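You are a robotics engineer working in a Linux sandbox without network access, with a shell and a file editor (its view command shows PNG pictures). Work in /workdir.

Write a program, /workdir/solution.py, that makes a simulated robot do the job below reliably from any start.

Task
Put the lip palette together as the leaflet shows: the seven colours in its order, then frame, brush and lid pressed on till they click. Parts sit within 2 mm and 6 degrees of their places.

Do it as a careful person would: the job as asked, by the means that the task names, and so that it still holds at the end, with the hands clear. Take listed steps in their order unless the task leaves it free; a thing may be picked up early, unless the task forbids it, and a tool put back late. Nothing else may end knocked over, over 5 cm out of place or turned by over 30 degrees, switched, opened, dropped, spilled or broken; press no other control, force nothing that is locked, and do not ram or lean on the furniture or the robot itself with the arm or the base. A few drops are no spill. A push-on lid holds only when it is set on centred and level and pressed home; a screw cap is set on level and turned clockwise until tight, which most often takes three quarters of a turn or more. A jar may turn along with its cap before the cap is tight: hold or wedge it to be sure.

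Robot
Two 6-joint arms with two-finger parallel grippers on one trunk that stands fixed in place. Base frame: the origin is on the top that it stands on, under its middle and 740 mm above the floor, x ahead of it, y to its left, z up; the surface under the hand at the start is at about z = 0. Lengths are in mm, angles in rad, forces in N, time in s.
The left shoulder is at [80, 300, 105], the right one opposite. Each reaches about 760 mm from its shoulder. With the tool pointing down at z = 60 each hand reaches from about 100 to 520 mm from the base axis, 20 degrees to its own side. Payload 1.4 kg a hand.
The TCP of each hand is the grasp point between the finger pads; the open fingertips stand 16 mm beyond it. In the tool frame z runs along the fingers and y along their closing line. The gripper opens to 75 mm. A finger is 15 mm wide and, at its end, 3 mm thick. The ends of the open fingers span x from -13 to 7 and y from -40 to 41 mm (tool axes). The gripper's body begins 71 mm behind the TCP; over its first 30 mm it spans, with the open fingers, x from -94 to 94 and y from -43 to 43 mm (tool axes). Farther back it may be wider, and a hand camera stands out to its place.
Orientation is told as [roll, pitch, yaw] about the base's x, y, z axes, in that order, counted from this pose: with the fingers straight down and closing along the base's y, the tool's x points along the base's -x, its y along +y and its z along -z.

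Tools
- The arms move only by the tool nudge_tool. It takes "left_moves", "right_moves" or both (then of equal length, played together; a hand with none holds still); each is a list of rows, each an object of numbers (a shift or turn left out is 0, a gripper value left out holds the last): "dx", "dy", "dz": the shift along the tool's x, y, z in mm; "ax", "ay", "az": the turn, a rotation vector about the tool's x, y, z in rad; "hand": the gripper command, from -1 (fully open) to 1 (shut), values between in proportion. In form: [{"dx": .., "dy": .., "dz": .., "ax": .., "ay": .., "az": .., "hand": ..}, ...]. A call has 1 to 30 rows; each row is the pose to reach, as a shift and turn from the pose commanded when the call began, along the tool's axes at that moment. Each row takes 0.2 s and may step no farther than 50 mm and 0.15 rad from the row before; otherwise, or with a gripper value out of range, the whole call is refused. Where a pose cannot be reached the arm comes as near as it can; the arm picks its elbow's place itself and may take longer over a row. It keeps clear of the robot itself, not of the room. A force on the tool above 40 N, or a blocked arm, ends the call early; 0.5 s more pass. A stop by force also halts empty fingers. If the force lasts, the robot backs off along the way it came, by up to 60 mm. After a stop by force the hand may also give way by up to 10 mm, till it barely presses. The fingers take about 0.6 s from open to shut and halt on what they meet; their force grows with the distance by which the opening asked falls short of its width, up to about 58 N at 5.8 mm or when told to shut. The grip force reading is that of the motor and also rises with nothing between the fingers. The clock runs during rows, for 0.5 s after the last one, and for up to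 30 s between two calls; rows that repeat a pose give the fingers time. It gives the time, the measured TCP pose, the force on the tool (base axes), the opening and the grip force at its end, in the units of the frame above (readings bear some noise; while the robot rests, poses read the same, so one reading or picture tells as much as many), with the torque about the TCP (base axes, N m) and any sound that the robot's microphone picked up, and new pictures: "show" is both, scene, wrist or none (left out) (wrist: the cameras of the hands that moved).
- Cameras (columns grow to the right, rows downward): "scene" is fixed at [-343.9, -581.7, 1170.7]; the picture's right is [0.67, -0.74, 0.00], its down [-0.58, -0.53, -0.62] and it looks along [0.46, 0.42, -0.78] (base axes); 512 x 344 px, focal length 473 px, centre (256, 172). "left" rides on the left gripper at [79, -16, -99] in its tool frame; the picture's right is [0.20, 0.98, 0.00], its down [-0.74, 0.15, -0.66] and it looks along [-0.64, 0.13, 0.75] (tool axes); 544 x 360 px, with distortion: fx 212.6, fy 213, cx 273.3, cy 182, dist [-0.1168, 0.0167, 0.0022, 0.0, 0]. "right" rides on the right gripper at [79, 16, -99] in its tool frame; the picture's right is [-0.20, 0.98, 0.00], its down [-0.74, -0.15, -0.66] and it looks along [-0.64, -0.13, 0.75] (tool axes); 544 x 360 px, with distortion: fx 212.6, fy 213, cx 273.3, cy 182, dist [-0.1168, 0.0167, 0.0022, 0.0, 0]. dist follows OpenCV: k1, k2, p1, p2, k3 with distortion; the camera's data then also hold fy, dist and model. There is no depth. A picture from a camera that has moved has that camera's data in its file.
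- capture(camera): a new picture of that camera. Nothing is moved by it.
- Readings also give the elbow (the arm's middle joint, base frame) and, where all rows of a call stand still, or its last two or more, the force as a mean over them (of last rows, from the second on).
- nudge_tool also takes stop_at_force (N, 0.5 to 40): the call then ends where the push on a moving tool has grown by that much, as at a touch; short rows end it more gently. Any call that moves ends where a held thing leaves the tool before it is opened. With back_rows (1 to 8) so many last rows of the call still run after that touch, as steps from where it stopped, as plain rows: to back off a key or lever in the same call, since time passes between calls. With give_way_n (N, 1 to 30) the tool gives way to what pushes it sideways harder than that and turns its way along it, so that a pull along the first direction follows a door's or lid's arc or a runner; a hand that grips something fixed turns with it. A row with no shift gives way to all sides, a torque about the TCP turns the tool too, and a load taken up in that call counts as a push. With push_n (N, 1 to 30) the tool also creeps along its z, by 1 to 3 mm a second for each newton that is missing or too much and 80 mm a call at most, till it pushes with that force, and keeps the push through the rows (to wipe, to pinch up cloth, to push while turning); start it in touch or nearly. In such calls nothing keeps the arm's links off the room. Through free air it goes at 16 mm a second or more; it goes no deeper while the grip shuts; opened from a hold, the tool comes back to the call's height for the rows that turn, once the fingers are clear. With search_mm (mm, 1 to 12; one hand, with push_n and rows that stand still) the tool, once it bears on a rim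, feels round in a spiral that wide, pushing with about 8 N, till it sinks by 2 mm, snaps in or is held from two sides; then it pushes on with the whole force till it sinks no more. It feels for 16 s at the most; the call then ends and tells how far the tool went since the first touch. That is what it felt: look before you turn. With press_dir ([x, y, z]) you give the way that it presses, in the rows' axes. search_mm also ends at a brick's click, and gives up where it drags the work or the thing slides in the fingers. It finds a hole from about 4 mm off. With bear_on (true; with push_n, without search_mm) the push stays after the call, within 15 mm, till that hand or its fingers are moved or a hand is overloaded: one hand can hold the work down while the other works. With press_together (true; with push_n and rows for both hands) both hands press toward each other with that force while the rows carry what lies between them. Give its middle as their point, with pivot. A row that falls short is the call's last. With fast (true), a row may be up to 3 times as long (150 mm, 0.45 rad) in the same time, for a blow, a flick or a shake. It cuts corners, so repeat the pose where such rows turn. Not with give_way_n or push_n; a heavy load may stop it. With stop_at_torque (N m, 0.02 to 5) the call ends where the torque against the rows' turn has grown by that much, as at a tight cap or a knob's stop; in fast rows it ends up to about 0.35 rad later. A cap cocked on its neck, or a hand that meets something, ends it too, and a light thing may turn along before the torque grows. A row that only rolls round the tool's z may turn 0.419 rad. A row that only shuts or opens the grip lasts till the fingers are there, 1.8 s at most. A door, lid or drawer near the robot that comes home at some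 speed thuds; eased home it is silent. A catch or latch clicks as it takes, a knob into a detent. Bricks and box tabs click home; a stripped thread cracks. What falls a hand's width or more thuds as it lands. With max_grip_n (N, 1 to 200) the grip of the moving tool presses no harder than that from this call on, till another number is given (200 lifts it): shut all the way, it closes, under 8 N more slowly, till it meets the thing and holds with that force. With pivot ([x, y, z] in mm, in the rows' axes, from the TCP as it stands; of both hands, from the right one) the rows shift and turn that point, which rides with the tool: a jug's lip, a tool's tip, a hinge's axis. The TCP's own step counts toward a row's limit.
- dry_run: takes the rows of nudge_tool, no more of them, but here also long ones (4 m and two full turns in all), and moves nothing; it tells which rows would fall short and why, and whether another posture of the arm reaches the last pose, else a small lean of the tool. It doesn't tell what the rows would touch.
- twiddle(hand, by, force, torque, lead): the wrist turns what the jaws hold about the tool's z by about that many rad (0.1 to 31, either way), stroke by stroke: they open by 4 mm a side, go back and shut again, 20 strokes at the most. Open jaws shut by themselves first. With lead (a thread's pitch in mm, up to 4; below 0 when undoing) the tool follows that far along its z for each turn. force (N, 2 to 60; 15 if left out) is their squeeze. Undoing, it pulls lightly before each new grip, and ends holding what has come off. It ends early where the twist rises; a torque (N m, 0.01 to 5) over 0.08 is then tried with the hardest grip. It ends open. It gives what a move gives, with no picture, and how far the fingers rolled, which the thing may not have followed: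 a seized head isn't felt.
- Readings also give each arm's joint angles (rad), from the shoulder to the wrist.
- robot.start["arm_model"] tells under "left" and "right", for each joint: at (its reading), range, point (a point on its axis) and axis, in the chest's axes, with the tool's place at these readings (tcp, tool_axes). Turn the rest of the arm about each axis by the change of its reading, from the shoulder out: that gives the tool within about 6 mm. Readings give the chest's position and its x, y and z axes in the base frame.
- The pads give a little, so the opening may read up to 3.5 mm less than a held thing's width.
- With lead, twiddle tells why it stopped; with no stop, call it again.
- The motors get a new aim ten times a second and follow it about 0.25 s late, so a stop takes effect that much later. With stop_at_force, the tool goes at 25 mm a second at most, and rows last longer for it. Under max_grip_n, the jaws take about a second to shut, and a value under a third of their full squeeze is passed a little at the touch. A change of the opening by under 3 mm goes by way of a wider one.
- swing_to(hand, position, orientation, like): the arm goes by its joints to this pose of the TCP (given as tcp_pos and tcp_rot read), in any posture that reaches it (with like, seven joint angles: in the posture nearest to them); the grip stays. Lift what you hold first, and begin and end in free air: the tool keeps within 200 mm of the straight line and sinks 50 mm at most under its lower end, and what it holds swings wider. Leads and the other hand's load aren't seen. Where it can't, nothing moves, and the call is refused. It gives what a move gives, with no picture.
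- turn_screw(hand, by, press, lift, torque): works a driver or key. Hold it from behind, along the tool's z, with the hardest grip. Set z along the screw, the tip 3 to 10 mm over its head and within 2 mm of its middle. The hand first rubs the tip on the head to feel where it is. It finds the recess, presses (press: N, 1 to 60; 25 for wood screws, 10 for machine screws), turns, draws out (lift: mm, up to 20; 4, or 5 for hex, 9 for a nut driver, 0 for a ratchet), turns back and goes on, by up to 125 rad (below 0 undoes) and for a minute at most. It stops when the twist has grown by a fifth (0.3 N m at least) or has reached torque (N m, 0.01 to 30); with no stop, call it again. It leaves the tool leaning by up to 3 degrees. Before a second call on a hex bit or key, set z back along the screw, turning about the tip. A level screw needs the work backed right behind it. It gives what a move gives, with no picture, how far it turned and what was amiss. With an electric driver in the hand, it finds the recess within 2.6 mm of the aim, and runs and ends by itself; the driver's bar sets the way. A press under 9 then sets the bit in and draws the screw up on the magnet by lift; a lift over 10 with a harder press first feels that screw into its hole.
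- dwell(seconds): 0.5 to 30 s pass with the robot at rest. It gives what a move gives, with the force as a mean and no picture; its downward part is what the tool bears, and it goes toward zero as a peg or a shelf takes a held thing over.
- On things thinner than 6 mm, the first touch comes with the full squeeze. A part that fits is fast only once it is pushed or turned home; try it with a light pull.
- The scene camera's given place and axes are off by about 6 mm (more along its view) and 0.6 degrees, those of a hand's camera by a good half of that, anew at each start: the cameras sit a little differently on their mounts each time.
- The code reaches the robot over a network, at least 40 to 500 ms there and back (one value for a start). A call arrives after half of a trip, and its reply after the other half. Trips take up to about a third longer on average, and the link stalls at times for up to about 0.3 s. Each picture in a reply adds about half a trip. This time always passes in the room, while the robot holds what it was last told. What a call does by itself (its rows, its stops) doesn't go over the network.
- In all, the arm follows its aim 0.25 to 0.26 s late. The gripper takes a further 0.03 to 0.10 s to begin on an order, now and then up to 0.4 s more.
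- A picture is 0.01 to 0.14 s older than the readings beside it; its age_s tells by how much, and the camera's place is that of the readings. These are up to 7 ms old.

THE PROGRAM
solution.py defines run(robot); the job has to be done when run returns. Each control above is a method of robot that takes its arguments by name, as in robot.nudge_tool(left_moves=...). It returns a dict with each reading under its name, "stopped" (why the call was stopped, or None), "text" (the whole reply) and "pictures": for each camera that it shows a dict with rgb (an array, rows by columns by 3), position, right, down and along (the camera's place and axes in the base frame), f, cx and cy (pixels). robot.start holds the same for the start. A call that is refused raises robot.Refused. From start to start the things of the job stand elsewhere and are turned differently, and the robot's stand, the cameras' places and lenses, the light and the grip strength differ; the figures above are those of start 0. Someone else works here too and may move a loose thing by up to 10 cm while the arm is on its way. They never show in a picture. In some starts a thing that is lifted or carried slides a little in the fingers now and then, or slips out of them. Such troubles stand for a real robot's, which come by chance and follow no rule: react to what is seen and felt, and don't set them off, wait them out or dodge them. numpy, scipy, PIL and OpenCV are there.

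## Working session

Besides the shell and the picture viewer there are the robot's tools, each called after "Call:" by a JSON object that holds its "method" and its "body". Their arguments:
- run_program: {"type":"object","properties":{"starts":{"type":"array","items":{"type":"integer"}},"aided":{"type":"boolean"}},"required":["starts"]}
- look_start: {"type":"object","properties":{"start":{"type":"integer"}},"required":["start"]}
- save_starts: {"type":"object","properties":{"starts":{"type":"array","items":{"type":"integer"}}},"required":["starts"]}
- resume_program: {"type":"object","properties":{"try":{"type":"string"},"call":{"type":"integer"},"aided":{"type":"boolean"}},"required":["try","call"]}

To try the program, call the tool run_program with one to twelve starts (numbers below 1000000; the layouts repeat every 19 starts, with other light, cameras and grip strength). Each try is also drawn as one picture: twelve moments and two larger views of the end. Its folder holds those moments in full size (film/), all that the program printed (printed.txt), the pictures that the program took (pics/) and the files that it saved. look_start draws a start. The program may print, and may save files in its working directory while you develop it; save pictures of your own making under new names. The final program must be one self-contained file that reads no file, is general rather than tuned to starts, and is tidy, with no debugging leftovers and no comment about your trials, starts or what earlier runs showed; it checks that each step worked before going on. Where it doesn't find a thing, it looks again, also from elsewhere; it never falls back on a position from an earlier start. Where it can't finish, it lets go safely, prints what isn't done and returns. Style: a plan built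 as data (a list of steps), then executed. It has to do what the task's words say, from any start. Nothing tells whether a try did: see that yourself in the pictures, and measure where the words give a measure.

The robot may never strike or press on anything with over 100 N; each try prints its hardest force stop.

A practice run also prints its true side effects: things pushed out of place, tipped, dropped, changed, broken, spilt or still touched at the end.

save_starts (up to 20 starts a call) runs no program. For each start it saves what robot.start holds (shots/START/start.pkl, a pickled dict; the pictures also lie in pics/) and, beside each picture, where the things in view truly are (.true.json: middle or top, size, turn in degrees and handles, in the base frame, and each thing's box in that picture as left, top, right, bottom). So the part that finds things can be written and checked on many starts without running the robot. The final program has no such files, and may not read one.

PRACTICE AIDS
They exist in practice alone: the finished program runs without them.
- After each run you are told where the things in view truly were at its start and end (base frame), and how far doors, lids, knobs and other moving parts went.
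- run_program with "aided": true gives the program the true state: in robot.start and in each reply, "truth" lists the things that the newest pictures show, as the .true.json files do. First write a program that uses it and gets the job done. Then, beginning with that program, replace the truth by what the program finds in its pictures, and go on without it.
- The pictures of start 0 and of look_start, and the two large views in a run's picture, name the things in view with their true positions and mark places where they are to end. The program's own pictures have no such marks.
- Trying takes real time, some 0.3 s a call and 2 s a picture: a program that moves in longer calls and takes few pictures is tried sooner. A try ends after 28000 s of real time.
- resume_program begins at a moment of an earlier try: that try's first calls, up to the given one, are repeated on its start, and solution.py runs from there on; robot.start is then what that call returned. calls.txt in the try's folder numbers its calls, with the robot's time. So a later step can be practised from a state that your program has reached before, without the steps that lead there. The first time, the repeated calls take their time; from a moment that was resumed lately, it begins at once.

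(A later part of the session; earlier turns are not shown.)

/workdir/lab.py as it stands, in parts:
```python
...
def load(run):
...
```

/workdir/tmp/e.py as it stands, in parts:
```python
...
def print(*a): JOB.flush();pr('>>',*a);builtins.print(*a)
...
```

Call:
{"method": "run_program", "body": {"starts": [148,149,150,151,152,153,154,155,156,157,158,159]}}

```text
start 148: the program ran to its end; ended at 553 s after 168 calls; force stops 0; side effects: none; picture: runs/041_start148/film.png
truly, at the start (base frame, mm): palette case middle [283.0, 96.0, 5.0], turned -165.0 degrees; beige colour pan middle [135.0, 78.0, 7.0], turned 79.0 degrees; gold colour pan middle [257.0, 275.0, 12.0], turned 8.0 degrees; orange colour pan middle [347.0, 484.0, 7.0], turned -143.0 degrees; pink colour pan middle [241.0, -58.0, 7.0], turned 70.0 degrees; red colour pan middle [202.0, 282.0, 12.0], turned -34.0 degrees; purple colour pan middle [293.0, 348.0, 12.0], turned -7.0 degrees; brown colour pan middle [179.0, -59.0, 7.0], turned 177.0 degrees; palette frame middle [225.0, -243.0, 15.0], turned -91.0 degrees; lip brush middle [389.0, -245.0, 19.0], turned -91.0 degrees; clear palette lid middle [315.0, -244.0, 13.0], turned -91.0 degrees; refill tray middle [295.0, 285.0, 5.0], turned -90.0 degrees; cover tray middle [301.0, -244.0, 10.0], turned -91.0 degrees; palette leaflet middle [569.0, -64.0, 133.0], turned -89.0 degrees
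truly, at the end (base frame, mm): palette case middle [283.0, 96.0, 5.0], turned -165.0 degrees; beige colour pan middle [363.0, 111.0, 12.0], turned -166.0 degrees; gold colour pan middle [337.0, 103.0, 12.0], turned 14.0 degrees; orange colour pan middle [311.0, 97.0, 12.0], turned -166.0 degrees; pink colour pan middle [284.0, 90.0, 12.0], turned -166.0 degrees; red colour pan middle [258.0, 83.0, 12.0], turned 15.0 degrees; purple colour pan middle [232.0, 77.0, 12.0], turned 14.0 degrees; brown colour pan middle [206.0, 70.0, 12.0], turned 14.0 degrees; palette frame middle [283.0, 96.0, 15.0], turned -166.0 degrees; lip brush middle [279.0, 113.0, 24.0], turned -166.0 degrees; clear palette lid middle [283.0, 96.0, 24.0], turned -165.0 degrees; refill tray middle [295.0, 285.0, 5.0], turned -90.0 degrees; cover tray middle [301.0, -244.0, 10.0], turned -91.0 degrees
The palette is put together.

start 149: the program ran to its end; ended at 725 s after 252 calls; force stops 0; side effects: none; picture: runs/041_start149/film.png
truly, at the start (base frame, mm): palette case middle [334.0, 188.0, 5.0], turned -66.0 degrees; beige colour pan middle [145.0, 349.0, 7.0], turned -47.0 degrees; gold colour pan middle [336.0, 399.0, 12.0], turned -9.0 degrees; orange colour pan middle [430.0, 465.0, 12.0], turned -72.0 degrees; pink colour pan middle [438.0, 126.0, 7.0], turned -169.0 degrees; red colour pan middle [232.0, 268.0, 7.0], turned 142.0 degrees; purple colour pan middle [405.0, 370.0, 12.0], turned 90.0 degrees; brown colour pan middle [90.0, 437.0, 7.0], turned -95.0 degrees; palette frame middle [135.0, 44.0, 10.0], turned 97.0 degrees; lip brush middle [442.0, -101.0, 19.0], turned -95.0 degrees; clear palette lid middle [369.0, -94.0, 13.0], turned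 -95.0 degrees; refill tray middle [345.0, 435.0, 5.0], turned -90.0 degrees; cover tray middle [355.0, -93.0, 10.0], turned -95.0 degrees; palette leaflet middle [618.0, 134.0, 133.0], turned -89.0 degrees
truly, at the end (base frame, mm): palette case middle [334.0, 188.0, 5.0], turned -66.0 degrees; beige colour pan middle [306.0, 265.0, 12.0], turned 114.0 degrees; gold colour pan middle [317.0, 240.0, 12.0], turned -66.0 degrees; orange colour pan middle [328.0, 215.0, 12.0], turned 114.0 degrees; pink colour pan middle [339.0, 191.0, 12.0], turned 114.0 degrees; red colour pan middle [350.0, 166.0, 12.0], turned 114.0 degrees; purple colour pan middle [361.0, 141.0, 12.0], turned -66.0 degrees; brown colour pan middle [372.0, 117.0, 12.0], turned 114.0 degrees; palette frame middle [334.0, 188.0, 15.0], turned -66.0 degrees; lip brush middle [317.0, 181.0, 24.0], turned -66.0 degrees; clear palette lid middle [334.0, 188.0, 24.0], turned -66.0 degrees; refill tray middle [345.0, 435.0, 5.0], turned -90.0 degrees
lay: the gold has been moved
press_on: the left arm did not get there: stopped in row 11 (left hand): the held thing left the tool; the commanded pose is now the measured one
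The palette is put together.

start 150: the program ran to its end; ended at 594 s after 159 calls; force stops 0; side effects: none; picture: runs/041_start150/film.png
truly, at the start (base frame, mm): palette case middle [321.0, 279.0, 5.0], turned -88.0 degrees; beige colour pan middle [185.0, 381.0, 7.0], turned 147.0 degrees; gold colour pan middle [159.0, 486.0, 7.0], turned -129.0 degrees; orange colour pan middle [441.0, 480.0, 12.0], turned -145.0 degrees; pink colour pan middle [210.0, 185.0, 7.0], turned -114.0 degrees; red colour pan middle [457.0, 267.0, 7.0], turned -122.0 degrees; purple colour pan middle [364.0, 614.0, 12.0], turned 86.0 degrees; brown colour pan middle [462.0, 200.0, 7.0], turned -132.0 degrees; palette frame middle [144.0, 15.0, 10.0], turned -64.0 degrees; lip brush middle [453.0, 32.0, 19.0], turned -90.0 degrees; clear palette lid middle [379.0, 32.0, 13.0], turned -90.0 degrees; refill tray middle [352.0, 527.0, 5.0], turned -87.0 degrees; cover tray middle [365.0, 32.0, 10.0], turned -90.0 degrees
truly, at the end (base frame, mm): palette case middle [320.0, 279.0, 5.0], turned -88.0 degrees; beige colour pan middle [323.0, 360.0, 12.0], turned -88.0 degrees; gold colour pan middle [324.0, 333.0, 12.0], turned 92.0 degrees; orange colour pan middle [325.0, 306.0, 12.0], turned 92.0 degrees; pink colour pan middle [326.0, 279.0, 12.0], turned 92.0 degrees; red colour pan middle [327.0, 252.0, 12.0], turned 92.0 degrees; purple colour pan middle [327.0, 225.0, 12.0], turned -88.0 degrees; brown colour pan middle [328.0, 198.0, 12.0], turned -88.0 degrees; palette frame middle [320.0, 279.0, 15.0], turned -88.0 degrees; lip brush middle [302.0, 278.0, 24.0], turned 92.0 degrees; clear palette lid middle [320.0, 279.0, 24.0],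 turned 92.0 degrees; refill tray middle [352.0, 527.0, 5.0], turned -87.0 degrees
The palette is put together.

start 151: the program ran to its end; ended at 587 s after 164 calls; force stops 0; side effects: none; picture: runs/041_start151/film.png
truly, at the start (base frame, mm): palette case middle [222.0, -88.0, 5.0], turned -13.0 degrees; beige colour pan middle [371.0, -3.0, 7.0], turned 59.0 degrees; gold colour pan middle [440.0, 67.0, 7.0], turned 35.0 degrees; orange colour pan middle [241.0, 427.0, 7.0], turned -70.0 degrees; pink colour pan middle [387.0, -67.0, 7.0], turned -88.0 degrees; red colour pan middle [369.0, 210.0, 12.0], turned 23.0 degrees; purple colour pan middle [425.0, 321.0, 12.0], turned -19.0 degrees; brown colour pan middle [266.0, 41.0, 7.0], turned -75.0 degrees; palette frame middle [276.0, -309.0, 15.0], turned -90.0 degrees; lip brush middle [440.0, -307.0, 19.0], turned -90.0 degrees; clear palette lid middle [366.0, -308.0, 13.0], turned -90.0 degrees; cover tray middle [352.0, -308.0, 10.0], turned -90.0 degrees; refill tray middle [331.0, 233.0, 5.0], turned -92.0 degrees; palette leaflet middle [620.0, 93.0, 133.0], turned -88.0 degrees
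truly, at the end (base frame, mm): palette case middle [222.0, -88.0, 5.0], turned -13.0 degrees; beige colour pan middle [145.0, -63.0, 12.0], turned -13.0 degrees; gold colour pan middle [171.0, -69.0, 12.0], turned -13.0 degrees; orange colour pan middle [197.0, -75.0, 12.0], turned 167.0 degrees; pink colour pan middle [224.0, -82.0, 12.0], turned 167.0 degrees; red colour pan middle [250.0, -88.0, 12.0], turned -14.0 degrees; purple colour pan middle [276.0, -94.0, 12.0], turned -13.0 degrees; brown colour pan middle [303.0, -101.0, 12.0], turned 167.0 degrees; palette frame middle [222.0, -88.0, 15.0], turned -13.0 degrees; lip brush middle [218.0, -105.0, 24.0], turned 167.0 degrees; clear palette lid middle [222.0, -88.0, 24.0], turned 167.0 degrees; cover tray middle [352.0, -308.0, 10.0], turned -90.0 degrees; refill tray middle [331.0, 233.0, 5.0], turned -92.0 degrees
The palette is put together.

start 152: the program ran to its end; ended at 568 s after 170 calls; force stops 0; side effects: none; picture: runs/041_start152/film.png
truly, at the start (base frame, mm): palette case middle [209.0, -54.0, 5.0], turned -76.0 degrees; beige colour pan middle [297.0, 76.0, 7.0], turned -106.0 degrees; gold colour pan middle [376.0, 403.0, 7.0], turned -178.0 degrees; orange colour pan middle [173.0, 171.0, 7.0], turned 100.0 degrees; pink colour pan middle [247.0, 303.0, 12.0], turned -124.0 degrees; red colour pan middle [371.0, 328.0, 12.0], turned 93.0 degrees; purple colour pan middle [427.0, 168.0, 12.0], turned 134.0 degrees; brown colour pan middle [343.0, 185.0, 12.0], turned -1.0 degrees; palette frame middle [275.0, -318.0, 15.0], turned -96.0 degrees; lip brush middle [438.0, -334.0, 19.0], turned -96.0 degrees; clear palette lid middle [364.0, -327.0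, 13.0], turned -96.0 degrees; cover tray middle [351.0, -325.0, 10.0], turned -96.0 degrees; refill tray middle [345.0, 235.0, 5.0], turned -90.0 degrees; palette leaflet middle [595.0, 39.0, 133.0], turned -89.0 degrees
truly, at the end (base frame, mm): palette case middle [209.0, -54.0, 5.0], turned -76.0 degrees; beige colour pan middle [195.0, 26.0, 12.0], turned -76.0 degrees; gold colour pan middle [201.0, 0.0, 12.0], turned 104.0 degrees; orange colour pan middle [208.0, -27.0, 12.0], turned 104.0 degrees; pink colour pan middle [215.0, -53.0, 12.0], turned 104.0 degrees; red colour pan middle [221.0, -79.0, 12.0], turned -76.0 degrees; purple colour pan middle [228.0, -105.0, 12.0], turned 104.0 degrees; brown colour pan middle [234.0, -132.0, 12.0], turned -76.0 degrees; palette frame middle [209.0, -54.0, 15.0], turned -76.0 degrees; lip brush middle [191.0, -59.0, 24.0], turned -76.0 degrees; clear palette lid middle [209.0, -54.0, 24.0], turned -76.0 degrees; cover tray middle [351.0, -325.0, 10.0], turned -96.0 degrees; refill tray middle [345.0, 235.0, 5.0], turned -90.0 degrees
The palette is put together.

start 153: the program ran to its end; ended at 657 s after 170 calls; force stops 0; side effects: none; picture: runs/041_start153/film.png
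truly, at the start (base frame, mm): palette case middle [391.0, -25.0, 5.0], turned -104.0 degrees; beige colour pan middle [359.0, 150.0, 12.0], turned -37.0 degrees; gold colour pan middle [272.0, -20.0, 7.0], turned 116.0 degrees; orange colour pan middle [166.0, -55.0, 7.0], turned -167.0 degrees; pink colour pan middle [302.0, 162.0, 12.0], turned -109.0 degrees; red colour pan middle [160.0, 185.0, 7.0], turned -123.0 degrees; purple colour pan middle [278.0, 208.0, 12.0], turned 3.0 degrees; brown colour pan middle [166.0, 258.0, 7.0], turned 32.0 degrees; palette frame middle [275.0, -329.0, 15.0], turned -80.0 degrees; lip brush middle [436.0, -301.0, 19.0], turned -80.0 degrees; clear palette lid middle [363.0, -313.0, 13.0], turned -80.0 degrees; refill tray middle [354.0, 248.0, 5.0], turned -93.0 degrees; cover tray middle [350.0, -316.0, 10.0], turned -80.0 degrees; palette leaflet middle [609.0, -52.0, 133.0], turned -88.0 degrees
truly, at the end (base frame, mm): palette case middle [391.0, -26.0, 5.0], turned -104.0 degrees; beige colour pan middle [417.0, 52.0, 12.0], turned 76.0 degrees; gold colour pan middle [410.0, 25.0, 12.0], turned 76.0 degrees; orange colour pan middle [403.0, -1.0, 12.0], turned 76.0 degrees; pink colour pan middle [396.0, -27.0, 12.0], turned 76.0 degrees; red colour pan middle [390.0, -54.0, 12.0], turned 76.0 degrees; purple colour pan middle [383.0, -80.0, 12.0], turned -104.0 degrees; brown colour pan middle [376.0, -106.0, 12.0], turned 76.0 degrees; palette frame middle [391.0, -26.0, 15.0], turned -104.0 degrees; lip brush middle [373.0, -21.0, 24.0], turned -105.0 degrees; clear palette lid middle [391.0, -26.0, 24.0], turned -104.0 degrees; cover tray middle [350.0, -316.0, 10.0], turned -80.0 degrees; refill tray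 middle [354.0, 248.0, 5.0], turned -93.0 degrees
The palette is put together.

start 154: the program ran to its end; ended at 515 s after 149 calls; force stops 0; side effects: none; picture: runs/041_start154/film.png
truly, at the start (base frame, mm): palette case middle [375.0, 38.0, 5.0], turned 1.0 degrees; beige colour pan middle [136.0, 100.0, 7.0], turned -33.0 degrees; gold colour pan middle [351.0, 335.0, 12.0], turned 162.0 degrees; orange colour pan middle [411.0, 255.0, 12.0], turned 38.0 degrees; pink colour pan middle [255.0, 308.0, 12.0], turned 78.0 degrees; red colour pan middle [308.0, 202.0, 12.0], turned -178.0 degrees; purple colour pan middle [354.0, -37.0, 7.0], turned -140.0 degrees; brown colour pan middle [231.0, -46.0, 7.0], turned -48.0 degrees; palette frame middle [222.0, -123.0, 10.0], turned 178.0 degrees; lip brush middle [411.0, -306.0, 19.0], turned -73.0 degrees; clear palette lid middle [341.0, -328.0, 13.0], turned -73.0 degrees; refill tray middle [344.0, 240.0, 5.0], turned -86.0 degrees; cover tray middle [328.0, -332.0, 10.0], turned -73.0 degrees; palette leaflet middle [609.0, -60.0, 133.0], turned -93.0 degrees
truly, at the end (base frame, mm): palette case middle [375.0, 38.0, 5.0], turned 1.0 degrees; beige colour pan middle [293.0, 41.0, 12.0], turned 1.0 degrees; gold colour pan middle [321.0, 42.0, 12.0], turned -179.0 degrees; orange colour pan middle [348.0, 43.0, 12.0], turned 1.0 degrees; pink colour pan middle [375.0, 43.0, 12.0], turned 1.0 degrees; red colour pan middle [402.0, 44.0, 12.0], turned -179.0 degrees; purple colour pan middle [429.0, 45.0, 12.0], turned -179.0 degrees; brown colour pan middle [456.0, 45.0, 12.0], turned 1.0 degrees; palette frame middle [375.0, 38.0, 15.0], turned 1.0 degrees;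 lip brush middle [375.0, 20.0, 24.0], turned 2.0 degrees; clear palette lid middle [375.0, 38.0, 24.0], turned 2.0 degrees; cover tray middle [328.0, -332.0, 10.0], turned -73.0 degrees; refill tray middle [344.0, 240.0, 5.0], turned -86.0 degrees
The palette is put together.

start 155: the program ran to its end; ended at 549 s after 155 calls; force stops 0; side effects: none; picture: runs/041_start155/film.png
truly, at the start (base frame, mm): palette case middle [315.0, 170.0, 5.0], turned -90.0 degrees; beige colour pan middle [380.0, 547.0, 12.0], turned 68.0 degrees; gold colour pan middle [249.0, 220.0, 7.0], turned -17.0 degrees; orange colour pan middle [462.0, 151.0, 7.0], turned 133.0 degrees; pink colour pan middle [331.0, 453.0, 12.0], turned 52.0 degrees; red colour pan middle [400.0, 255.0, 7.0], turned 46.0 degrees; purple colour pan middle [115.0, 447.0, 7.0], turned -149.0 degrees; brown colour pan middle [92.0, 527.0, 7.0], turned 77.0 degrees; palette frame middle [283.0, -83.0, 15.0], turned -90.0 degrees; lip brush middle [447.0, -82.0, 19.0], turned -90.0 degrees; clear palette lid middle [373.0, -82.0, 13.0], turned -90.0 degrees; refill tray middle [359.0, 447.0, 5.0], turned -95.0 degrees; cover tray middle [359.0, -82.0, 10.0], turned -90.0 degrees; palette leaflet middle [614.0, 126.0, 133.0], turned -91.0 degrees
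truly, at the end (base frame, mm): palette case middle [314.0, 170.0, 5.0], turned -90.0 degrees; beige colour pan middle [320.0, 251.0, 12.0], turned -90.0 degrees; gold colour pan middle [320.0, 224.0, 12.0], turned -90.0 degrees; orange colour pan middle [320.0, 197.0, 12.0], turned 90.0 degrees; pink colour pan middle [320.0, 170.0, 12.0], turned -90.0 degrees; red colour pan middle [320.0, 143.0, 12.0], turned -90.0 degrees; purple colour pan middle [320.0, 116.0, 12.0], turned 90.0 degrees; brown colour pan middle [321.0, 89.0, 12.0], turned -90.0 degrees; palette frame middle [314.0, 170.0, 15.0], turned -90.0 degrees; lip brush middle [296.0, 170.0, 24.0], turned -90.0 degrees; clear palette lid middle [314.0, 170.0, 24.0], turned -89.0 degrees; refill tray middle [359.0, 447.0, 5.0], turned -95.0 degrees
The palette is put together.

start 156: the program ran to its end; ended at 555 s after 166 calls; force stops 0; side effects: none; picture: runs/041_start156/film.png
truly, at the start (base frame, mm): palette case middle [315.0, 270.0, 5.0], turned -90.0 degrees; beige colour pan middle [395.0, 492.0, 12.0], turned 169.0 degrees; gold colour pan middle [159.0, 465.0, 7.0], turned 146.0 degrees; orange colour pan middle [189.0, 391.0, 7.0], turned 144.0 degrees; pink colour pan middle [392.0, 304.0, 7.0], turned 167.0 degrees; red colour pan middle [377.0, 377.0, 7.0], turned -22.0 degrees; purple colour pan middle [213.0, 679.0, 7.0], turned -54.0 degrees; brown colour pan middle [168.0, 334.0, 7.0], turned 172.0 degrees; palette frame middle [169.0, 152.0, 10.0], turned 41.0 degrees; lip brush middle [386.0, 13.0, 19.0], turned -76.0 degrees; clear palette lid middle [314.0, -4.0, 13.0], turned -76.0 degrees; refill tray middle [345.0, 535.0, 5.0], turned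 -90.0 degrees; cover tray middle [300.0, -7.0, 10.0], turned -76.0 degrees
truly, at the end (base frame, mm): palette case middle [314.0, 270.0, 5.0], turned -89.0 degrees; beige colour pan middle [319.0, 352.0, 12.0], turned 91.0 degrees; gold colour pan middle [319.0, 325.0, 12.0], turned -89.0 degrees; orange colour pan middle [319.0, 298.0, 12.0], turned -89.0 degrees; pink colour pan middle [320.0, 270.0, 12.0], turned 91.0 degrees; red colour pan middle [320.0, 244.0, 12.0], turned 91.0 degrees; purple colour pan middle [320.0, 217.0, 12.0], turned 91.0 degrees; brown colour pan middle [321.0, 189.0, 12.0], turned -89.0 degrees; palette frame middle [314.0, 270.0, 15.0], turned -89.0 degrees; lip brush middle [296.0, 271.0, 24.0], turned 91.0 degrees; clear palette lid middle [314.0, 270.0, 24.0], turned 91.0 degrees; refill tray middle [345.0, 535.0, 5.0], turned -90.0 degrees; palette leaflet middle [586.0, 336.0, 133.0], turned -89.0 degrees
Not done: a catch has let go, likely of the brush

start 157: the program ran to its end; ended at 585 s after 165 calls; force stops 0; side effects: none; picture: runs/041_start157/film.png
truly, at the start (base frame, mm): palette case middle [356.0, -8.0, 5.0], turned 63.0 degrees; beige colour pan middle [383.0, 170.0, 12.0], turned 152.0 degrees; gold colour pan middle [316.0, 297.0, 12.0], turned -79.0 degrees; orange colour pan middle [212.0, 320.0, 7.0], turned -130.0 degrees; pink colour pan middle [433.0, 172.0, 12.0], turned -70.0 degrees; red colour pan middle [417.0, 295.0, 12.0], turned 173.0 degrees; purple colour pan middle [459.0, 249.0, 12.0], turned 84.0 degrees; brown colour pan middle [175.0, 248.0, 7.0], turned 5.0 degrees; palette frame middle [286.0, -306.0, 15.0], turned -91.0 degrees; lip brush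 middle [450.0, -310.0, 19.0], turned -91.0 degrees; clear palette lid middle [376.0, -308.0, 13.0], turned -91.0 degrees; cover tray middle [362.0, -308.0, 10.0], turned -91.0 degrees; refill tray middle [358.0, 247.0, 5.0], turned -85.0 degrees; palette leaflet middle [603.0, -38.0, 133.0], turned -89.0 degrees
truly, at the end (base frame, mm): palette case middle [356.0, -9.0, 5.0], turned 63.0 degrees; beige colour pan middle [314.0, -78.0, 12.0], turned 63.0 degrees; gold colour pan middle [326.0, -54.0, 12.0], turned 63.0 degrees; orange colour pan middle [339.0, -31.0, 12.0], turned 63.0 degrees; pink colour pan middle [351.0, -6.0, 12.0], turned -117.0 degrees; red colour pan middle [363.0, 18.0, 12.0], turned -117.0 degrees; purple colour pan middle [375.0, 42.0, 12.0], turned 63.0 degrees; brown colour pan middle [388.0, 66.0, 12.0], turned 63.0 degrees; palette frame middle [356.0, -9.0, 15.0], turned 63.0 degrees; lip brush middle [372.0, -17.0, 24.0], turned -117.0 degrees; clear palette lid middle [356.0, -9.0, 24.0], turned -117.0 degrees; cover tray middle [362.0, -308.0, 10.0], turned -91.0 degrees; refill tray middle [358.0, 247.0, 5.0], turned -85.0 degrees
The palette is put together.

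start 158: the program ran to its end; ended at 632 s after 178 calls; force stops 0; side effects: none; picture: runs/041_start158/film.png
truly, at the start (base frame, mm): palette case middle [318.0, -115.0, 5.0], turned 96.0 degrees; beige colour pan middle [227.0, 327.0, 7.0], turned -9.0 degrees; gold colour pan middle [409.0, -28.0, 7.0], turned 83.0 degrees; orange colour pan middle [165.0, 94.0, 7.0], turned -79.0 degrees; pink colour pan middle [250.0, 161.0, 12.0], turned -108.0 degrees; red colour pan middle [424.0, 242.0, 12.0], turned -125.0 degrees; purple colour pan middle [443.0, 80.0, 12.0], turned -97.0 degrees; brown colour pan middle [366.0, 183.0, 12.0], turned -117.0 degrees; palette frame middle [193.0, -110.0, 10.0], turned 112.0 degrees; lip brush middle [431.0, -384.0, 19.0], turned -96.0 degrees; clear palette lid middle [358.0, -376.0, 13.0], turned -96.0 degrees; cover tray middle [344.0, -375.0, 10.0], turned -96.0 degrees; refill tray middle [348.0, 184.0, 5.0], turned -90.0 degrees; palette leaflet middle [613.0, -84.0, 133.0], turned -94.0 degrees
truly, at the end (base frame, mm): palette case middle [317.0, -115.0, 5.0], turned 96.0 degrees; beige colour pan middle [319.0, -196.0, 12.0], turned 96.0 degrees; gold colour pan middle [317.0, -169.0, 12.0], turned 96.0 degrees; orange colour pan middle [314.0, -143.0, 12.0], turned -84.0 degrees; pink colour pan middle [311.0, -116.0, 12.0], turned -84.0 degrees; red colour pan middle [309.0, -89.0, 12.0], turned 96.0 degrees; purple colour pan middle [306.0, -62.0, 12.0], turned -84.0 degrees; brown colour pan middle [303.0, -35.0, 12.0], turned 96.0 degrees; palette frame middle [317.0, -115.0, 15.0], turned 96.0 degrees; lip brush middle [335.0, -113.0, 24.0], turned -84.0 degrees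; clear palette lid middle [317.0, -115.0, 24.0], turned -84.0 degrees; cover tray middle [344.0, -375.0, 10.0], turned -96.0 degrees; refill tray middle [348.0, 184.0, 5.0], turned -90.0 degrees
The palette is put together.

start 159: the program ran to its end; ended at 559 s after 172 calls; force stops 0; side effects: none; picture: runs/041_start159/film.png
truly, at the start (base frame, mm): palette case middle [233.0, -192.0, 5.0], turned -168.0 degrees; beige colour pan middle [284.0, -51.0, 7.0], turned -116.0 degrees; gold colour pan middle [201.0, 182.0, 7.0], turned 19.0 degrees; orange colour pan middle [415.0, 47.0, 12.0], turned -171.0 degrees; pink colour pan middle [309.0, 307.0, 7.0], turned -155.0 degrees; red colour pan middle [255.0, 63.0, 12.0], turned -137.0 degrees; purple colour pan middle [247.0, -108.0, 7.0], turned 158.0 degrees; brown colour pan middle [448.0, -121.0, 7.0], turned 37.0 degrees; palette frame middle [269.0, -395.0, 15.0], turned -90.0 degrees; lip brush middle [433.0, -395.0, 19.0], turned -90.0 degrees; clear palette lid middle [359.0, -395.0, 13.0], turned -90.0 degrees; cover tray middle [345.0, -395.0, 10.0], turned -90.0 degrees; refill tray middle [331.0, 121.0, 5.0], turned -102.0 degrees; palette leaflet middle [621.0, -139.0, 133.0], turned -88.0 degrees
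truly, at the end (base frame, mm): palette case middle [234.0, -192.0, 5.0], turned -168.0 degrees; beige colour pan middle [314.0, -180.0, 12.0], turned -168.0 degrees; gold colour pan middle [288.0, -186.0, 12.0], turned 12.0 degrees; orange colour pan middle [262.0, -192.0, 12.0], turned -167.0 degrees; pink colour pan middle [235.0, -198.0, 12.0], turned -168.0 degrees; red colour pan middle [209.0, -204.0, 12.0], turned -168.0 degrees; purple colour pan middle [183.0, -209.0, 12.0], turned -167.0 degrees; brown colour pan middle [156.0, -215.0, 12.0], turned 12.0 degrees; palette frame middle [234.0, -192.0, 15.0], turned -168.0 degrees; lip brush middle [230.0, -175.0, 24.0], turned -167.0 degrees; clear palette lid middle [234.0, -192.0, 24.0], turned 12.0 degrees; cover tray middle [346.0, -395.0, 10.0], turned -90.0 degrees
The palette is put together.
```

```bash
cd /workdir; ls runs/041_start156 runs/041_start156/film; ls runs/041_start156/pics | tail -12; tail -32 runs/041_start156/calls.txt | cut -c1-420
```

```text
runs/041_start156:
calls.txt
film
film.png
pics
printed.txt
solution.py

runs/041_start156/film:
00_0s.png
01_35s.png
02_57s.png
03_107s.png
04_131s.png
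05_169s.png
06_202s.png
07_256s.png
08_311s.png
09_385s.png
10_456s.png
11_555s.png
186_left.json
186_left.png
190_left.json
190_left.png
193_left.json
193_left.png
194_left.json
194_left.png
195_left.json
195_left.png
202_left.json
202_left.png
135 464.0 s nudge_tool
136 470.7 s nudge_tool
137 474.4 s nudge_tool
138 477.1 s nudge_tool
139 479.6 s nudge_tool
140 482.1 s nudge_tool
141 483.6 s nudge_tool
142 486.0 s nudge_tool
143 488.7 s nudge_tool
144 490.9 s nudge_tool
145 492.8 s nudge_tool
146 494.4 s nudge_tool
147 496.5 s nudge_tool
148 504.0 s nudge_tool
149 507.1 s nudge_tool
150 509.5 s nudge_tool
151 512.3 s nudge_tool
152 515.0 s nudge_tool
153 517.2 s nudge_tool
154 517.4 s dry_run
155 524.0 s nudge_tool
156 527.5 s nudge_tool
157 530.2 s nudge_tool
158 533.8 s nudge_tool
159 537.1 s nudge_tool
160 539.0 s nudge_tool
161 541.0 s nudge_tool
162 543.0 s nudge_tool
163 544.5 s nudge_tool
164 546.7 s nudge_tool
165 553.6 s nudge_tool
166 554.6 s nudge_tool
```

View /workdir/runs/041_start156/film.png

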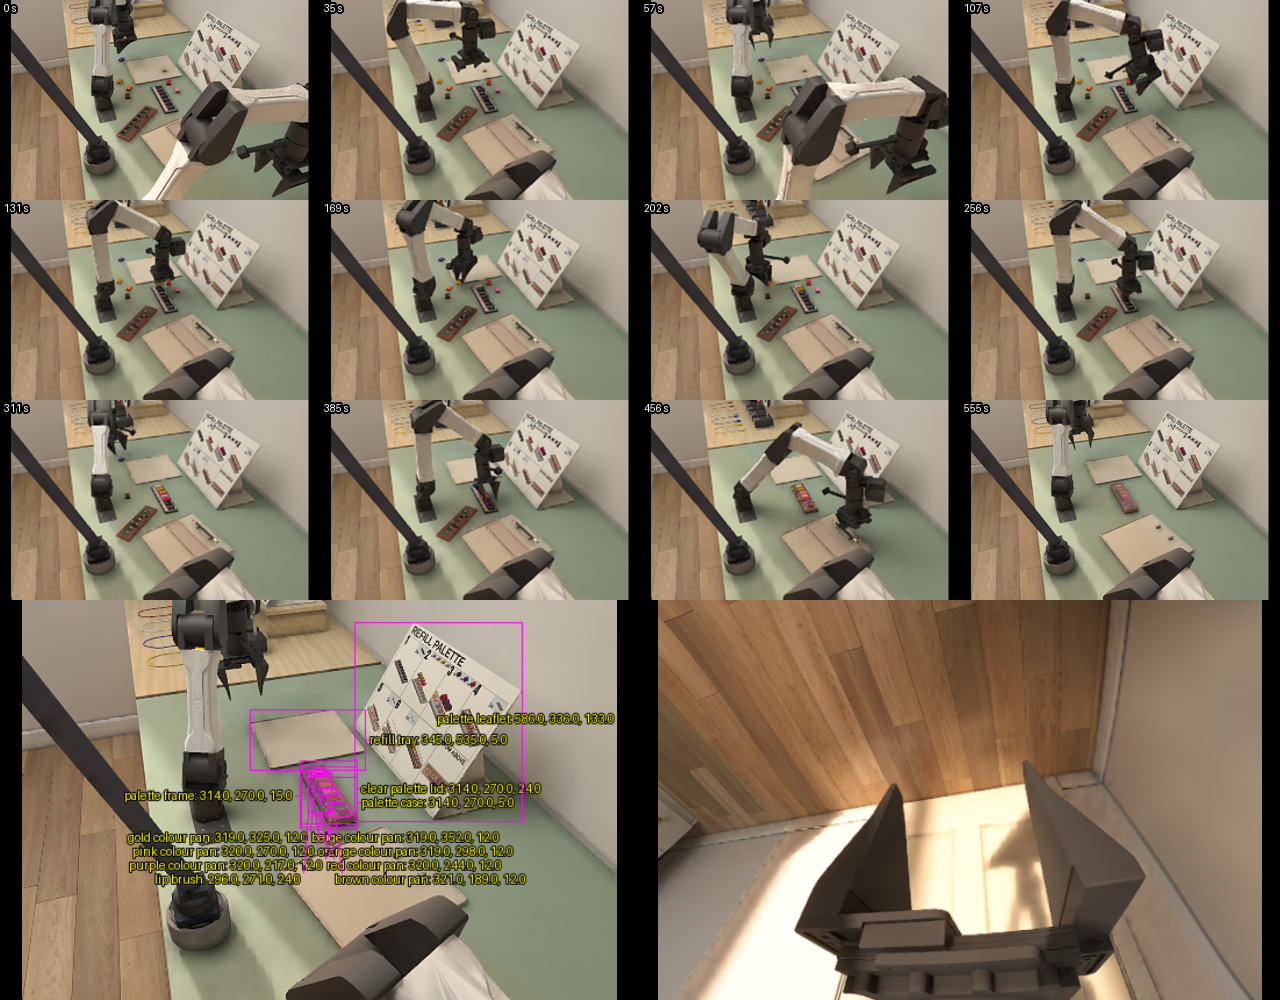

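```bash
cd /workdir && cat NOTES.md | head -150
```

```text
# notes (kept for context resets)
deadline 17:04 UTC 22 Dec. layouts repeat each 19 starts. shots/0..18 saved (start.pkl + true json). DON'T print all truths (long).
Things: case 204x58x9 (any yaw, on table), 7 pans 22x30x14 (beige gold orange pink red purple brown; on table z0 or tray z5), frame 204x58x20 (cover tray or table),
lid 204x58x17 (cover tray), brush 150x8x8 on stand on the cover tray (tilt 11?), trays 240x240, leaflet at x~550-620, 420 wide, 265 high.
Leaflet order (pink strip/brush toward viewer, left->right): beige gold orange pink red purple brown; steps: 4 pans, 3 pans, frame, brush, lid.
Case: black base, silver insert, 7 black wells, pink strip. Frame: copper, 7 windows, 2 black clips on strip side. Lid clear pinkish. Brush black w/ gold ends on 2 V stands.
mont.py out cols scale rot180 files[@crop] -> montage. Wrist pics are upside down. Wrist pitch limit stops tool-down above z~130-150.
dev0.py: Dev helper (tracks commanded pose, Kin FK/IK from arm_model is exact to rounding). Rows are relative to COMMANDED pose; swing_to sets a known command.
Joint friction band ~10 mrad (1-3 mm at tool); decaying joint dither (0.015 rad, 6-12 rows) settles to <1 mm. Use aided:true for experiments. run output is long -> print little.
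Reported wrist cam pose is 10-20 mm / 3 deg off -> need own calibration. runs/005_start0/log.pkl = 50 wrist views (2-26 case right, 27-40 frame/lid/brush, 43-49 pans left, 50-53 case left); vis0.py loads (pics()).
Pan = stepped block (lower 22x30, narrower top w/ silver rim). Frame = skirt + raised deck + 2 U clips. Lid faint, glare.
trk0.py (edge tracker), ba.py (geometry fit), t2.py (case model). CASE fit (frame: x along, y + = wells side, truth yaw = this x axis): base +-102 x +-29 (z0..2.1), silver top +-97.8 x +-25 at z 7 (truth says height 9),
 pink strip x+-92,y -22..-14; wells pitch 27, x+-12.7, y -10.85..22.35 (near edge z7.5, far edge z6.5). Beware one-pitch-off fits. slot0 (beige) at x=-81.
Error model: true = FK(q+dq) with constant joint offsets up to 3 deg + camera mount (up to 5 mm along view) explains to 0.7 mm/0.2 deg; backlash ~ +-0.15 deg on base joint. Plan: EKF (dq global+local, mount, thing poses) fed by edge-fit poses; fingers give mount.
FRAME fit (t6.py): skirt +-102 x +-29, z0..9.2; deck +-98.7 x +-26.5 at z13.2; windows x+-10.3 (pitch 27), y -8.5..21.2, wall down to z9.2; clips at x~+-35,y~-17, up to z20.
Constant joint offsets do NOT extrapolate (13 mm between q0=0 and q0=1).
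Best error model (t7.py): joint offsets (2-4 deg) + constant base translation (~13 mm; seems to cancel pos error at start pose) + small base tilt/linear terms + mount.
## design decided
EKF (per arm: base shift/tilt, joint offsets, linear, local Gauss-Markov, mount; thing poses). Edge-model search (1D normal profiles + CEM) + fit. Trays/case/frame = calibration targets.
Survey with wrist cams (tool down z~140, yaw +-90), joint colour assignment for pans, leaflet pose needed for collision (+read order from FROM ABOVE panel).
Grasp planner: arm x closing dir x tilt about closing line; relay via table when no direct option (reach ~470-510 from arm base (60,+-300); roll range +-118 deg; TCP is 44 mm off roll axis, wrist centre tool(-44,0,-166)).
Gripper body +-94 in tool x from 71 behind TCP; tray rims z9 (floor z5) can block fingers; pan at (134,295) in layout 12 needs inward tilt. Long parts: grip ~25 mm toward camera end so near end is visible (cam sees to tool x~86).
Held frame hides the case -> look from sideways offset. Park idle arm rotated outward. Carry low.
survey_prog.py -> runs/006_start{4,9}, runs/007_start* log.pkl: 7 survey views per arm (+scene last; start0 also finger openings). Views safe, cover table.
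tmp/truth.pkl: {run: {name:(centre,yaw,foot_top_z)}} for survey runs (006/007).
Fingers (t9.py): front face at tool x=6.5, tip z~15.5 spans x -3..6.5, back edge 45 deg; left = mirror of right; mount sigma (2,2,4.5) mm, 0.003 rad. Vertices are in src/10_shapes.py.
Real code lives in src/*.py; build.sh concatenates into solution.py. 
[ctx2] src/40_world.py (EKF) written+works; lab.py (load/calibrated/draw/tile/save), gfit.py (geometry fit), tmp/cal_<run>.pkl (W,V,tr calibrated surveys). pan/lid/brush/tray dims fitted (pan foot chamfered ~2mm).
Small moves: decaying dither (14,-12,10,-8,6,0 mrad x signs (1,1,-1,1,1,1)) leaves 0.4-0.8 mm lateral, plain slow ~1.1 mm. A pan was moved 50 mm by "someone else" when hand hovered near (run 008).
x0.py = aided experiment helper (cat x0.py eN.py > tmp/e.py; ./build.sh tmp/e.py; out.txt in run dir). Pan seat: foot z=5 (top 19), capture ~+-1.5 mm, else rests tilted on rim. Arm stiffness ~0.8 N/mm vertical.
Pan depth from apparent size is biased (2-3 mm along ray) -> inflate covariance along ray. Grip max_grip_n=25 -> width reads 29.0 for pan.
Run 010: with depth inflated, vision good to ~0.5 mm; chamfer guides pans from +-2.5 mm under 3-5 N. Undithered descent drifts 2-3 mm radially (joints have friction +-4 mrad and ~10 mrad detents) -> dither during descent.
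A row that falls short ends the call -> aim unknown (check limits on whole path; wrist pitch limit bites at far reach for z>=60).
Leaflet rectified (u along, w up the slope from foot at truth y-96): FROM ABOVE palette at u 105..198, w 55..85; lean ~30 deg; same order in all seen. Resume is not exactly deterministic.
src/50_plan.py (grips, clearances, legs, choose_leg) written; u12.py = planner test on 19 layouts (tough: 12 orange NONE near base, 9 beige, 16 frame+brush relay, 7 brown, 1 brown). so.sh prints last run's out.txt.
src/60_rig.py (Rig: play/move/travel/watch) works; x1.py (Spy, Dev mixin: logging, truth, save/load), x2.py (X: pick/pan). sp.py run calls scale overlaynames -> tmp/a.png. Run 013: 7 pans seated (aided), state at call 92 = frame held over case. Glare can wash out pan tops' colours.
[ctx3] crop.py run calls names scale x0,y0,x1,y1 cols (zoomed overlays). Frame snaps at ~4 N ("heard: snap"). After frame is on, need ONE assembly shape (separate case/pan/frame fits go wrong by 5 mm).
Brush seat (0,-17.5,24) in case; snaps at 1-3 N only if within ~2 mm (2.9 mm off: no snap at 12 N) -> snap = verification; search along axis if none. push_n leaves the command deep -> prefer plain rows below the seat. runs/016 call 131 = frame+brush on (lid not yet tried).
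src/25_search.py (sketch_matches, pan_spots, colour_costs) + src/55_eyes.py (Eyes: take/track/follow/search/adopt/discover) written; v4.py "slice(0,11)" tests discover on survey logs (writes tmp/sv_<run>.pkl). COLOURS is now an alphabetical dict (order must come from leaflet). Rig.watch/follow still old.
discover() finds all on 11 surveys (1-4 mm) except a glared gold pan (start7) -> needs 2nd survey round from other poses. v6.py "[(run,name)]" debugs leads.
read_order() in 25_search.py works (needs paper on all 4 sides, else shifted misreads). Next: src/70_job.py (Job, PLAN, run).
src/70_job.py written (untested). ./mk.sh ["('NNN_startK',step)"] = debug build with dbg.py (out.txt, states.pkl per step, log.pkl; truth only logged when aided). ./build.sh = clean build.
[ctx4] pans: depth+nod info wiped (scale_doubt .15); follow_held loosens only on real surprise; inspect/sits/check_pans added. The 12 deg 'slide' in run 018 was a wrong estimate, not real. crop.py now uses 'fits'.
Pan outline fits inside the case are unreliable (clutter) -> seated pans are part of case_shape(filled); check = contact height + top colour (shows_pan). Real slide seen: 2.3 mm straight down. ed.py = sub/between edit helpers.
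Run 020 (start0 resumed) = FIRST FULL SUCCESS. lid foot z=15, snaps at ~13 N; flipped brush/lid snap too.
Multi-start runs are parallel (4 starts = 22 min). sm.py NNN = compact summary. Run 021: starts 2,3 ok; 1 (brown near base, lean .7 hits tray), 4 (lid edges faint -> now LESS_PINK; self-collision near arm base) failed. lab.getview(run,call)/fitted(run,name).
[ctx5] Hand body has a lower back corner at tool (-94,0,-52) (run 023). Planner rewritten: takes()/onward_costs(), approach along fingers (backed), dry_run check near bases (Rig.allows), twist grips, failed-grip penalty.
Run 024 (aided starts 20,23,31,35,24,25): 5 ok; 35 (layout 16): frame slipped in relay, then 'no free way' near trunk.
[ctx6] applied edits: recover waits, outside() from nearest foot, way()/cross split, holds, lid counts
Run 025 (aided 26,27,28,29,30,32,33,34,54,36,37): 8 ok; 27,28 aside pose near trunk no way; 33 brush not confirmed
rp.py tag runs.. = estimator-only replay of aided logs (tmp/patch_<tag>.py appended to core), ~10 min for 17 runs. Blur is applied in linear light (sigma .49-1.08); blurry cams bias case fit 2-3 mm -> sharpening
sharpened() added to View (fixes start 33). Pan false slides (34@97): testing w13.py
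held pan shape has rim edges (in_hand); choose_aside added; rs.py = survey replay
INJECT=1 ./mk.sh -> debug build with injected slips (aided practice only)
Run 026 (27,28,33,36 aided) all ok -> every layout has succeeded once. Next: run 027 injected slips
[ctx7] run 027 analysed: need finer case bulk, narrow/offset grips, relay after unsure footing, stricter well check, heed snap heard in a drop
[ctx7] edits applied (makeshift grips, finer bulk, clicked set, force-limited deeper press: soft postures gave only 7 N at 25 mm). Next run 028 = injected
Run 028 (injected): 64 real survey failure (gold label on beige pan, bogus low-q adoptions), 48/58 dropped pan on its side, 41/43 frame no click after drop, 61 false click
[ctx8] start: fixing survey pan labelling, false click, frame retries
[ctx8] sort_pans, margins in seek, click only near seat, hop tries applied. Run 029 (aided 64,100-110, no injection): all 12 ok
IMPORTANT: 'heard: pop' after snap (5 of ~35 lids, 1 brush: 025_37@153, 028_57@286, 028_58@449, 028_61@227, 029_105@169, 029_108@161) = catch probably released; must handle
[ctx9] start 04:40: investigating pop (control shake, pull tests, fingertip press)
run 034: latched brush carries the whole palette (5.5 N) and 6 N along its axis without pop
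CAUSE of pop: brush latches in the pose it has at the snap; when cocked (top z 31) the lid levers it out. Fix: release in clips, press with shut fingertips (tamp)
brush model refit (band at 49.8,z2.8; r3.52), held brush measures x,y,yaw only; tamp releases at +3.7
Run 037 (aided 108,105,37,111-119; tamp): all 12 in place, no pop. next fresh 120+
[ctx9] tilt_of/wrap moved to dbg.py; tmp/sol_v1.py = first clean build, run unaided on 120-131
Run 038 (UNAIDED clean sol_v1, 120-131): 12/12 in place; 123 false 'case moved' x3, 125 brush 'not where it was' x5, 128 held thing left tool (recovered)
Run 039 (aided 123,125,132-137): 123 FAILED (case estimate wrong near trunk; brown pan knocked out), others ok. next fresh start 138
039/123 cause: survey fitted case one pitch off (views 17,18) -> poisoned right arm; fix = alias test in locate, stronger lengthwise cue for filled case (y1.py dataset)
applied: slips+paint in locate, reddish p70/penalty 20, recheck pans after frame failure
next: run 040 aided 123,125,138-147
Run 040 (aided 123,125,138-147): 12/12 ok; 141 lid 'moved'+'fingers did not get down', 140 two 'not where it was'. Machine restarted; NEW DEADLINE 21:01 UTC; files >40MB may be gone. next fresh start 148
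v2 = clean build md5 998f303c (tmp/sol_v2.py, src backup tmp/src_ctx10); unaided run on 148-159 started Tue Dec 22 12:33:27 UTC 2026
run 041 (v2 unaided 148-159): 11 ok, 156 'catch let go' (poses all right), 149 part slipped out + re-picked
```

```bash
cd /workdir && ls runs/041_start156/pics | grep png | tail -24 | tr '\n' ' '; for f in $(ls runs/041_start156/pics/*.json | tail -16); do python3 -c "
import json,sys
d=json.load(open('$f')); print('$f'[-14:], {k:(v if not isinstance(v,list) else [round(x,1) for x in v]) for k,v in d.items() if k in ('position','time','age_s')})"; done; cat mont.py; sed -n 118,150p runs/041_start156/calls.txt
```

```text
142_left.png 145_left.png 146_left.png 150_left.png 151_left.png 154_left.png 157_left.png 159_left.png 160_left.png 164_left.png 165_left.png 166_left.png 170_left.png 172_left.png 173_left.png 174_left.png 183_left.png 185_left.png 186_left.png 190_left.png 193_left.png 194_left.png 195_left.png 202_left.png /160_left.json {'position': [293.4, 372.3, 140.8], 'age_s': 0.048}
/164_left.json {'position': [293.6, 371.8, 148.7], 'age_s': 0.052}
/165_left.json {'position': [346.6, 103.8, 166.8], 'age_s': 0.035}
/166_left.json {'position': [346.0, 100.0, 133.7], 'age_s': 0.048}
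/170_left.json {'position': [345.9, 100.3, 147.3], 'age_s': 0.05}
/172_left.json {'position': [318.3, 179.4, 153.7], 'age_s': 0.025}
/173_left.json {'position': [317.0, 180.2, 137.5], 'age_s': 0.028}
/174_left.json {'position': [316.4, 180.0, 136.9], 'age_s': 0.047}
/183_left.json {'position': [318.9, 181.7, 162.5], 'age_s': 0.029}
/185_left.json {'position': [273.7, 89.6, 168.2], 'age_s': 0.033}
/186_left.json {'position': [272.4, 91.0, 141.4], 'age_s': 0.043}
/190_left.json {'position': [274.4, 91.7, 148.9], 'age_s': 0.022}
/193_left.json {'position': [267.7, 170.1, 160.5], 'age_s': 0.047}
/194_left.json {'position': [270.6, 158.3, 155.8], 'age_s': 0.039}
/195_left.json {'position': [335.6, 159.3, 154.1], 'age_s': 0.041}
/202_left.json {'position': [333.7, 156.7, 164.0], 'age_s': 0.049}
import sys
from PIL import Image, ImageDraw
# usage: mont.py out cols scale rot(0/1) files...
out,cols,sc,rot=sys.argv[1],int(sys.argv[2]),float(sys.argv[3]),int(sys.argv[4])
ims=[]
for f in sys.argv[5:]:
    box=None
    if '@' in f: f,b=f.split('@'); box=tuple(map(int,b.split(',')))
    im=Image.open(f).convert('RGB')
    if box: im=im.crop(box)
    if rot: im=im.rotate(180)
    im=im.resize((int(im.width*sc),int(im.height*sc)),Image.BICUBIC)
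    ImageDraw.Draw(im).text((3,3),f.split('/')[-1],fill=(255,255,0)); ims.append(im)
w=max(i.width for i in ims);h=max(i.height for i in ims)
M=Image.new('RGB',(w*cols,h*((len(ims)+cols-1)//cols)))
for k,i in enumerate(ims): M.paste(i,(k%cols*w,k//cols*h))
M.save(out)
118 410.3 s nudge_tool
119 414.0 s nudge_tool
120 416.8 s nudge_tool
121 418.9 s nudge_tool
122 419.2 s dry_run
123 425.8 s nudge_tool
124 432.2 s nudge_tool
125 434.8 s nudge_tool
126 438.4 s nudge_tool
127 441.8 s nudge_tool
128 443.6 s nudge_tool
129 445.1 s nudge_tool
130 447.3 s nudge_tool
131 453.9 s nudge_tool
132 456.5 s nudge_tool
133 459.0 s nudge_tool
134 461.8 s nudge_tool
135 464.0 s nudge_tool
136 470.7 s nudge_tool
137 474.4 s nudge_tool
138 477.1 s nudge_tool
139 479.6 s nudge_tool
140 482.1 s nudge_tool
141 483.6 s nudge_tool
142 486.0 s nudge_tool
143 488.7 s nudge_tool
144 490.9 s nudge_tool
145 492.8 s nudge_tool
146 494.4 s nudge_tool
147 496.5 s nudge_tool
148 504.0 s nudge_tool
149 507.1 s nudge_tool
150 509.5 s nudge_tool
```

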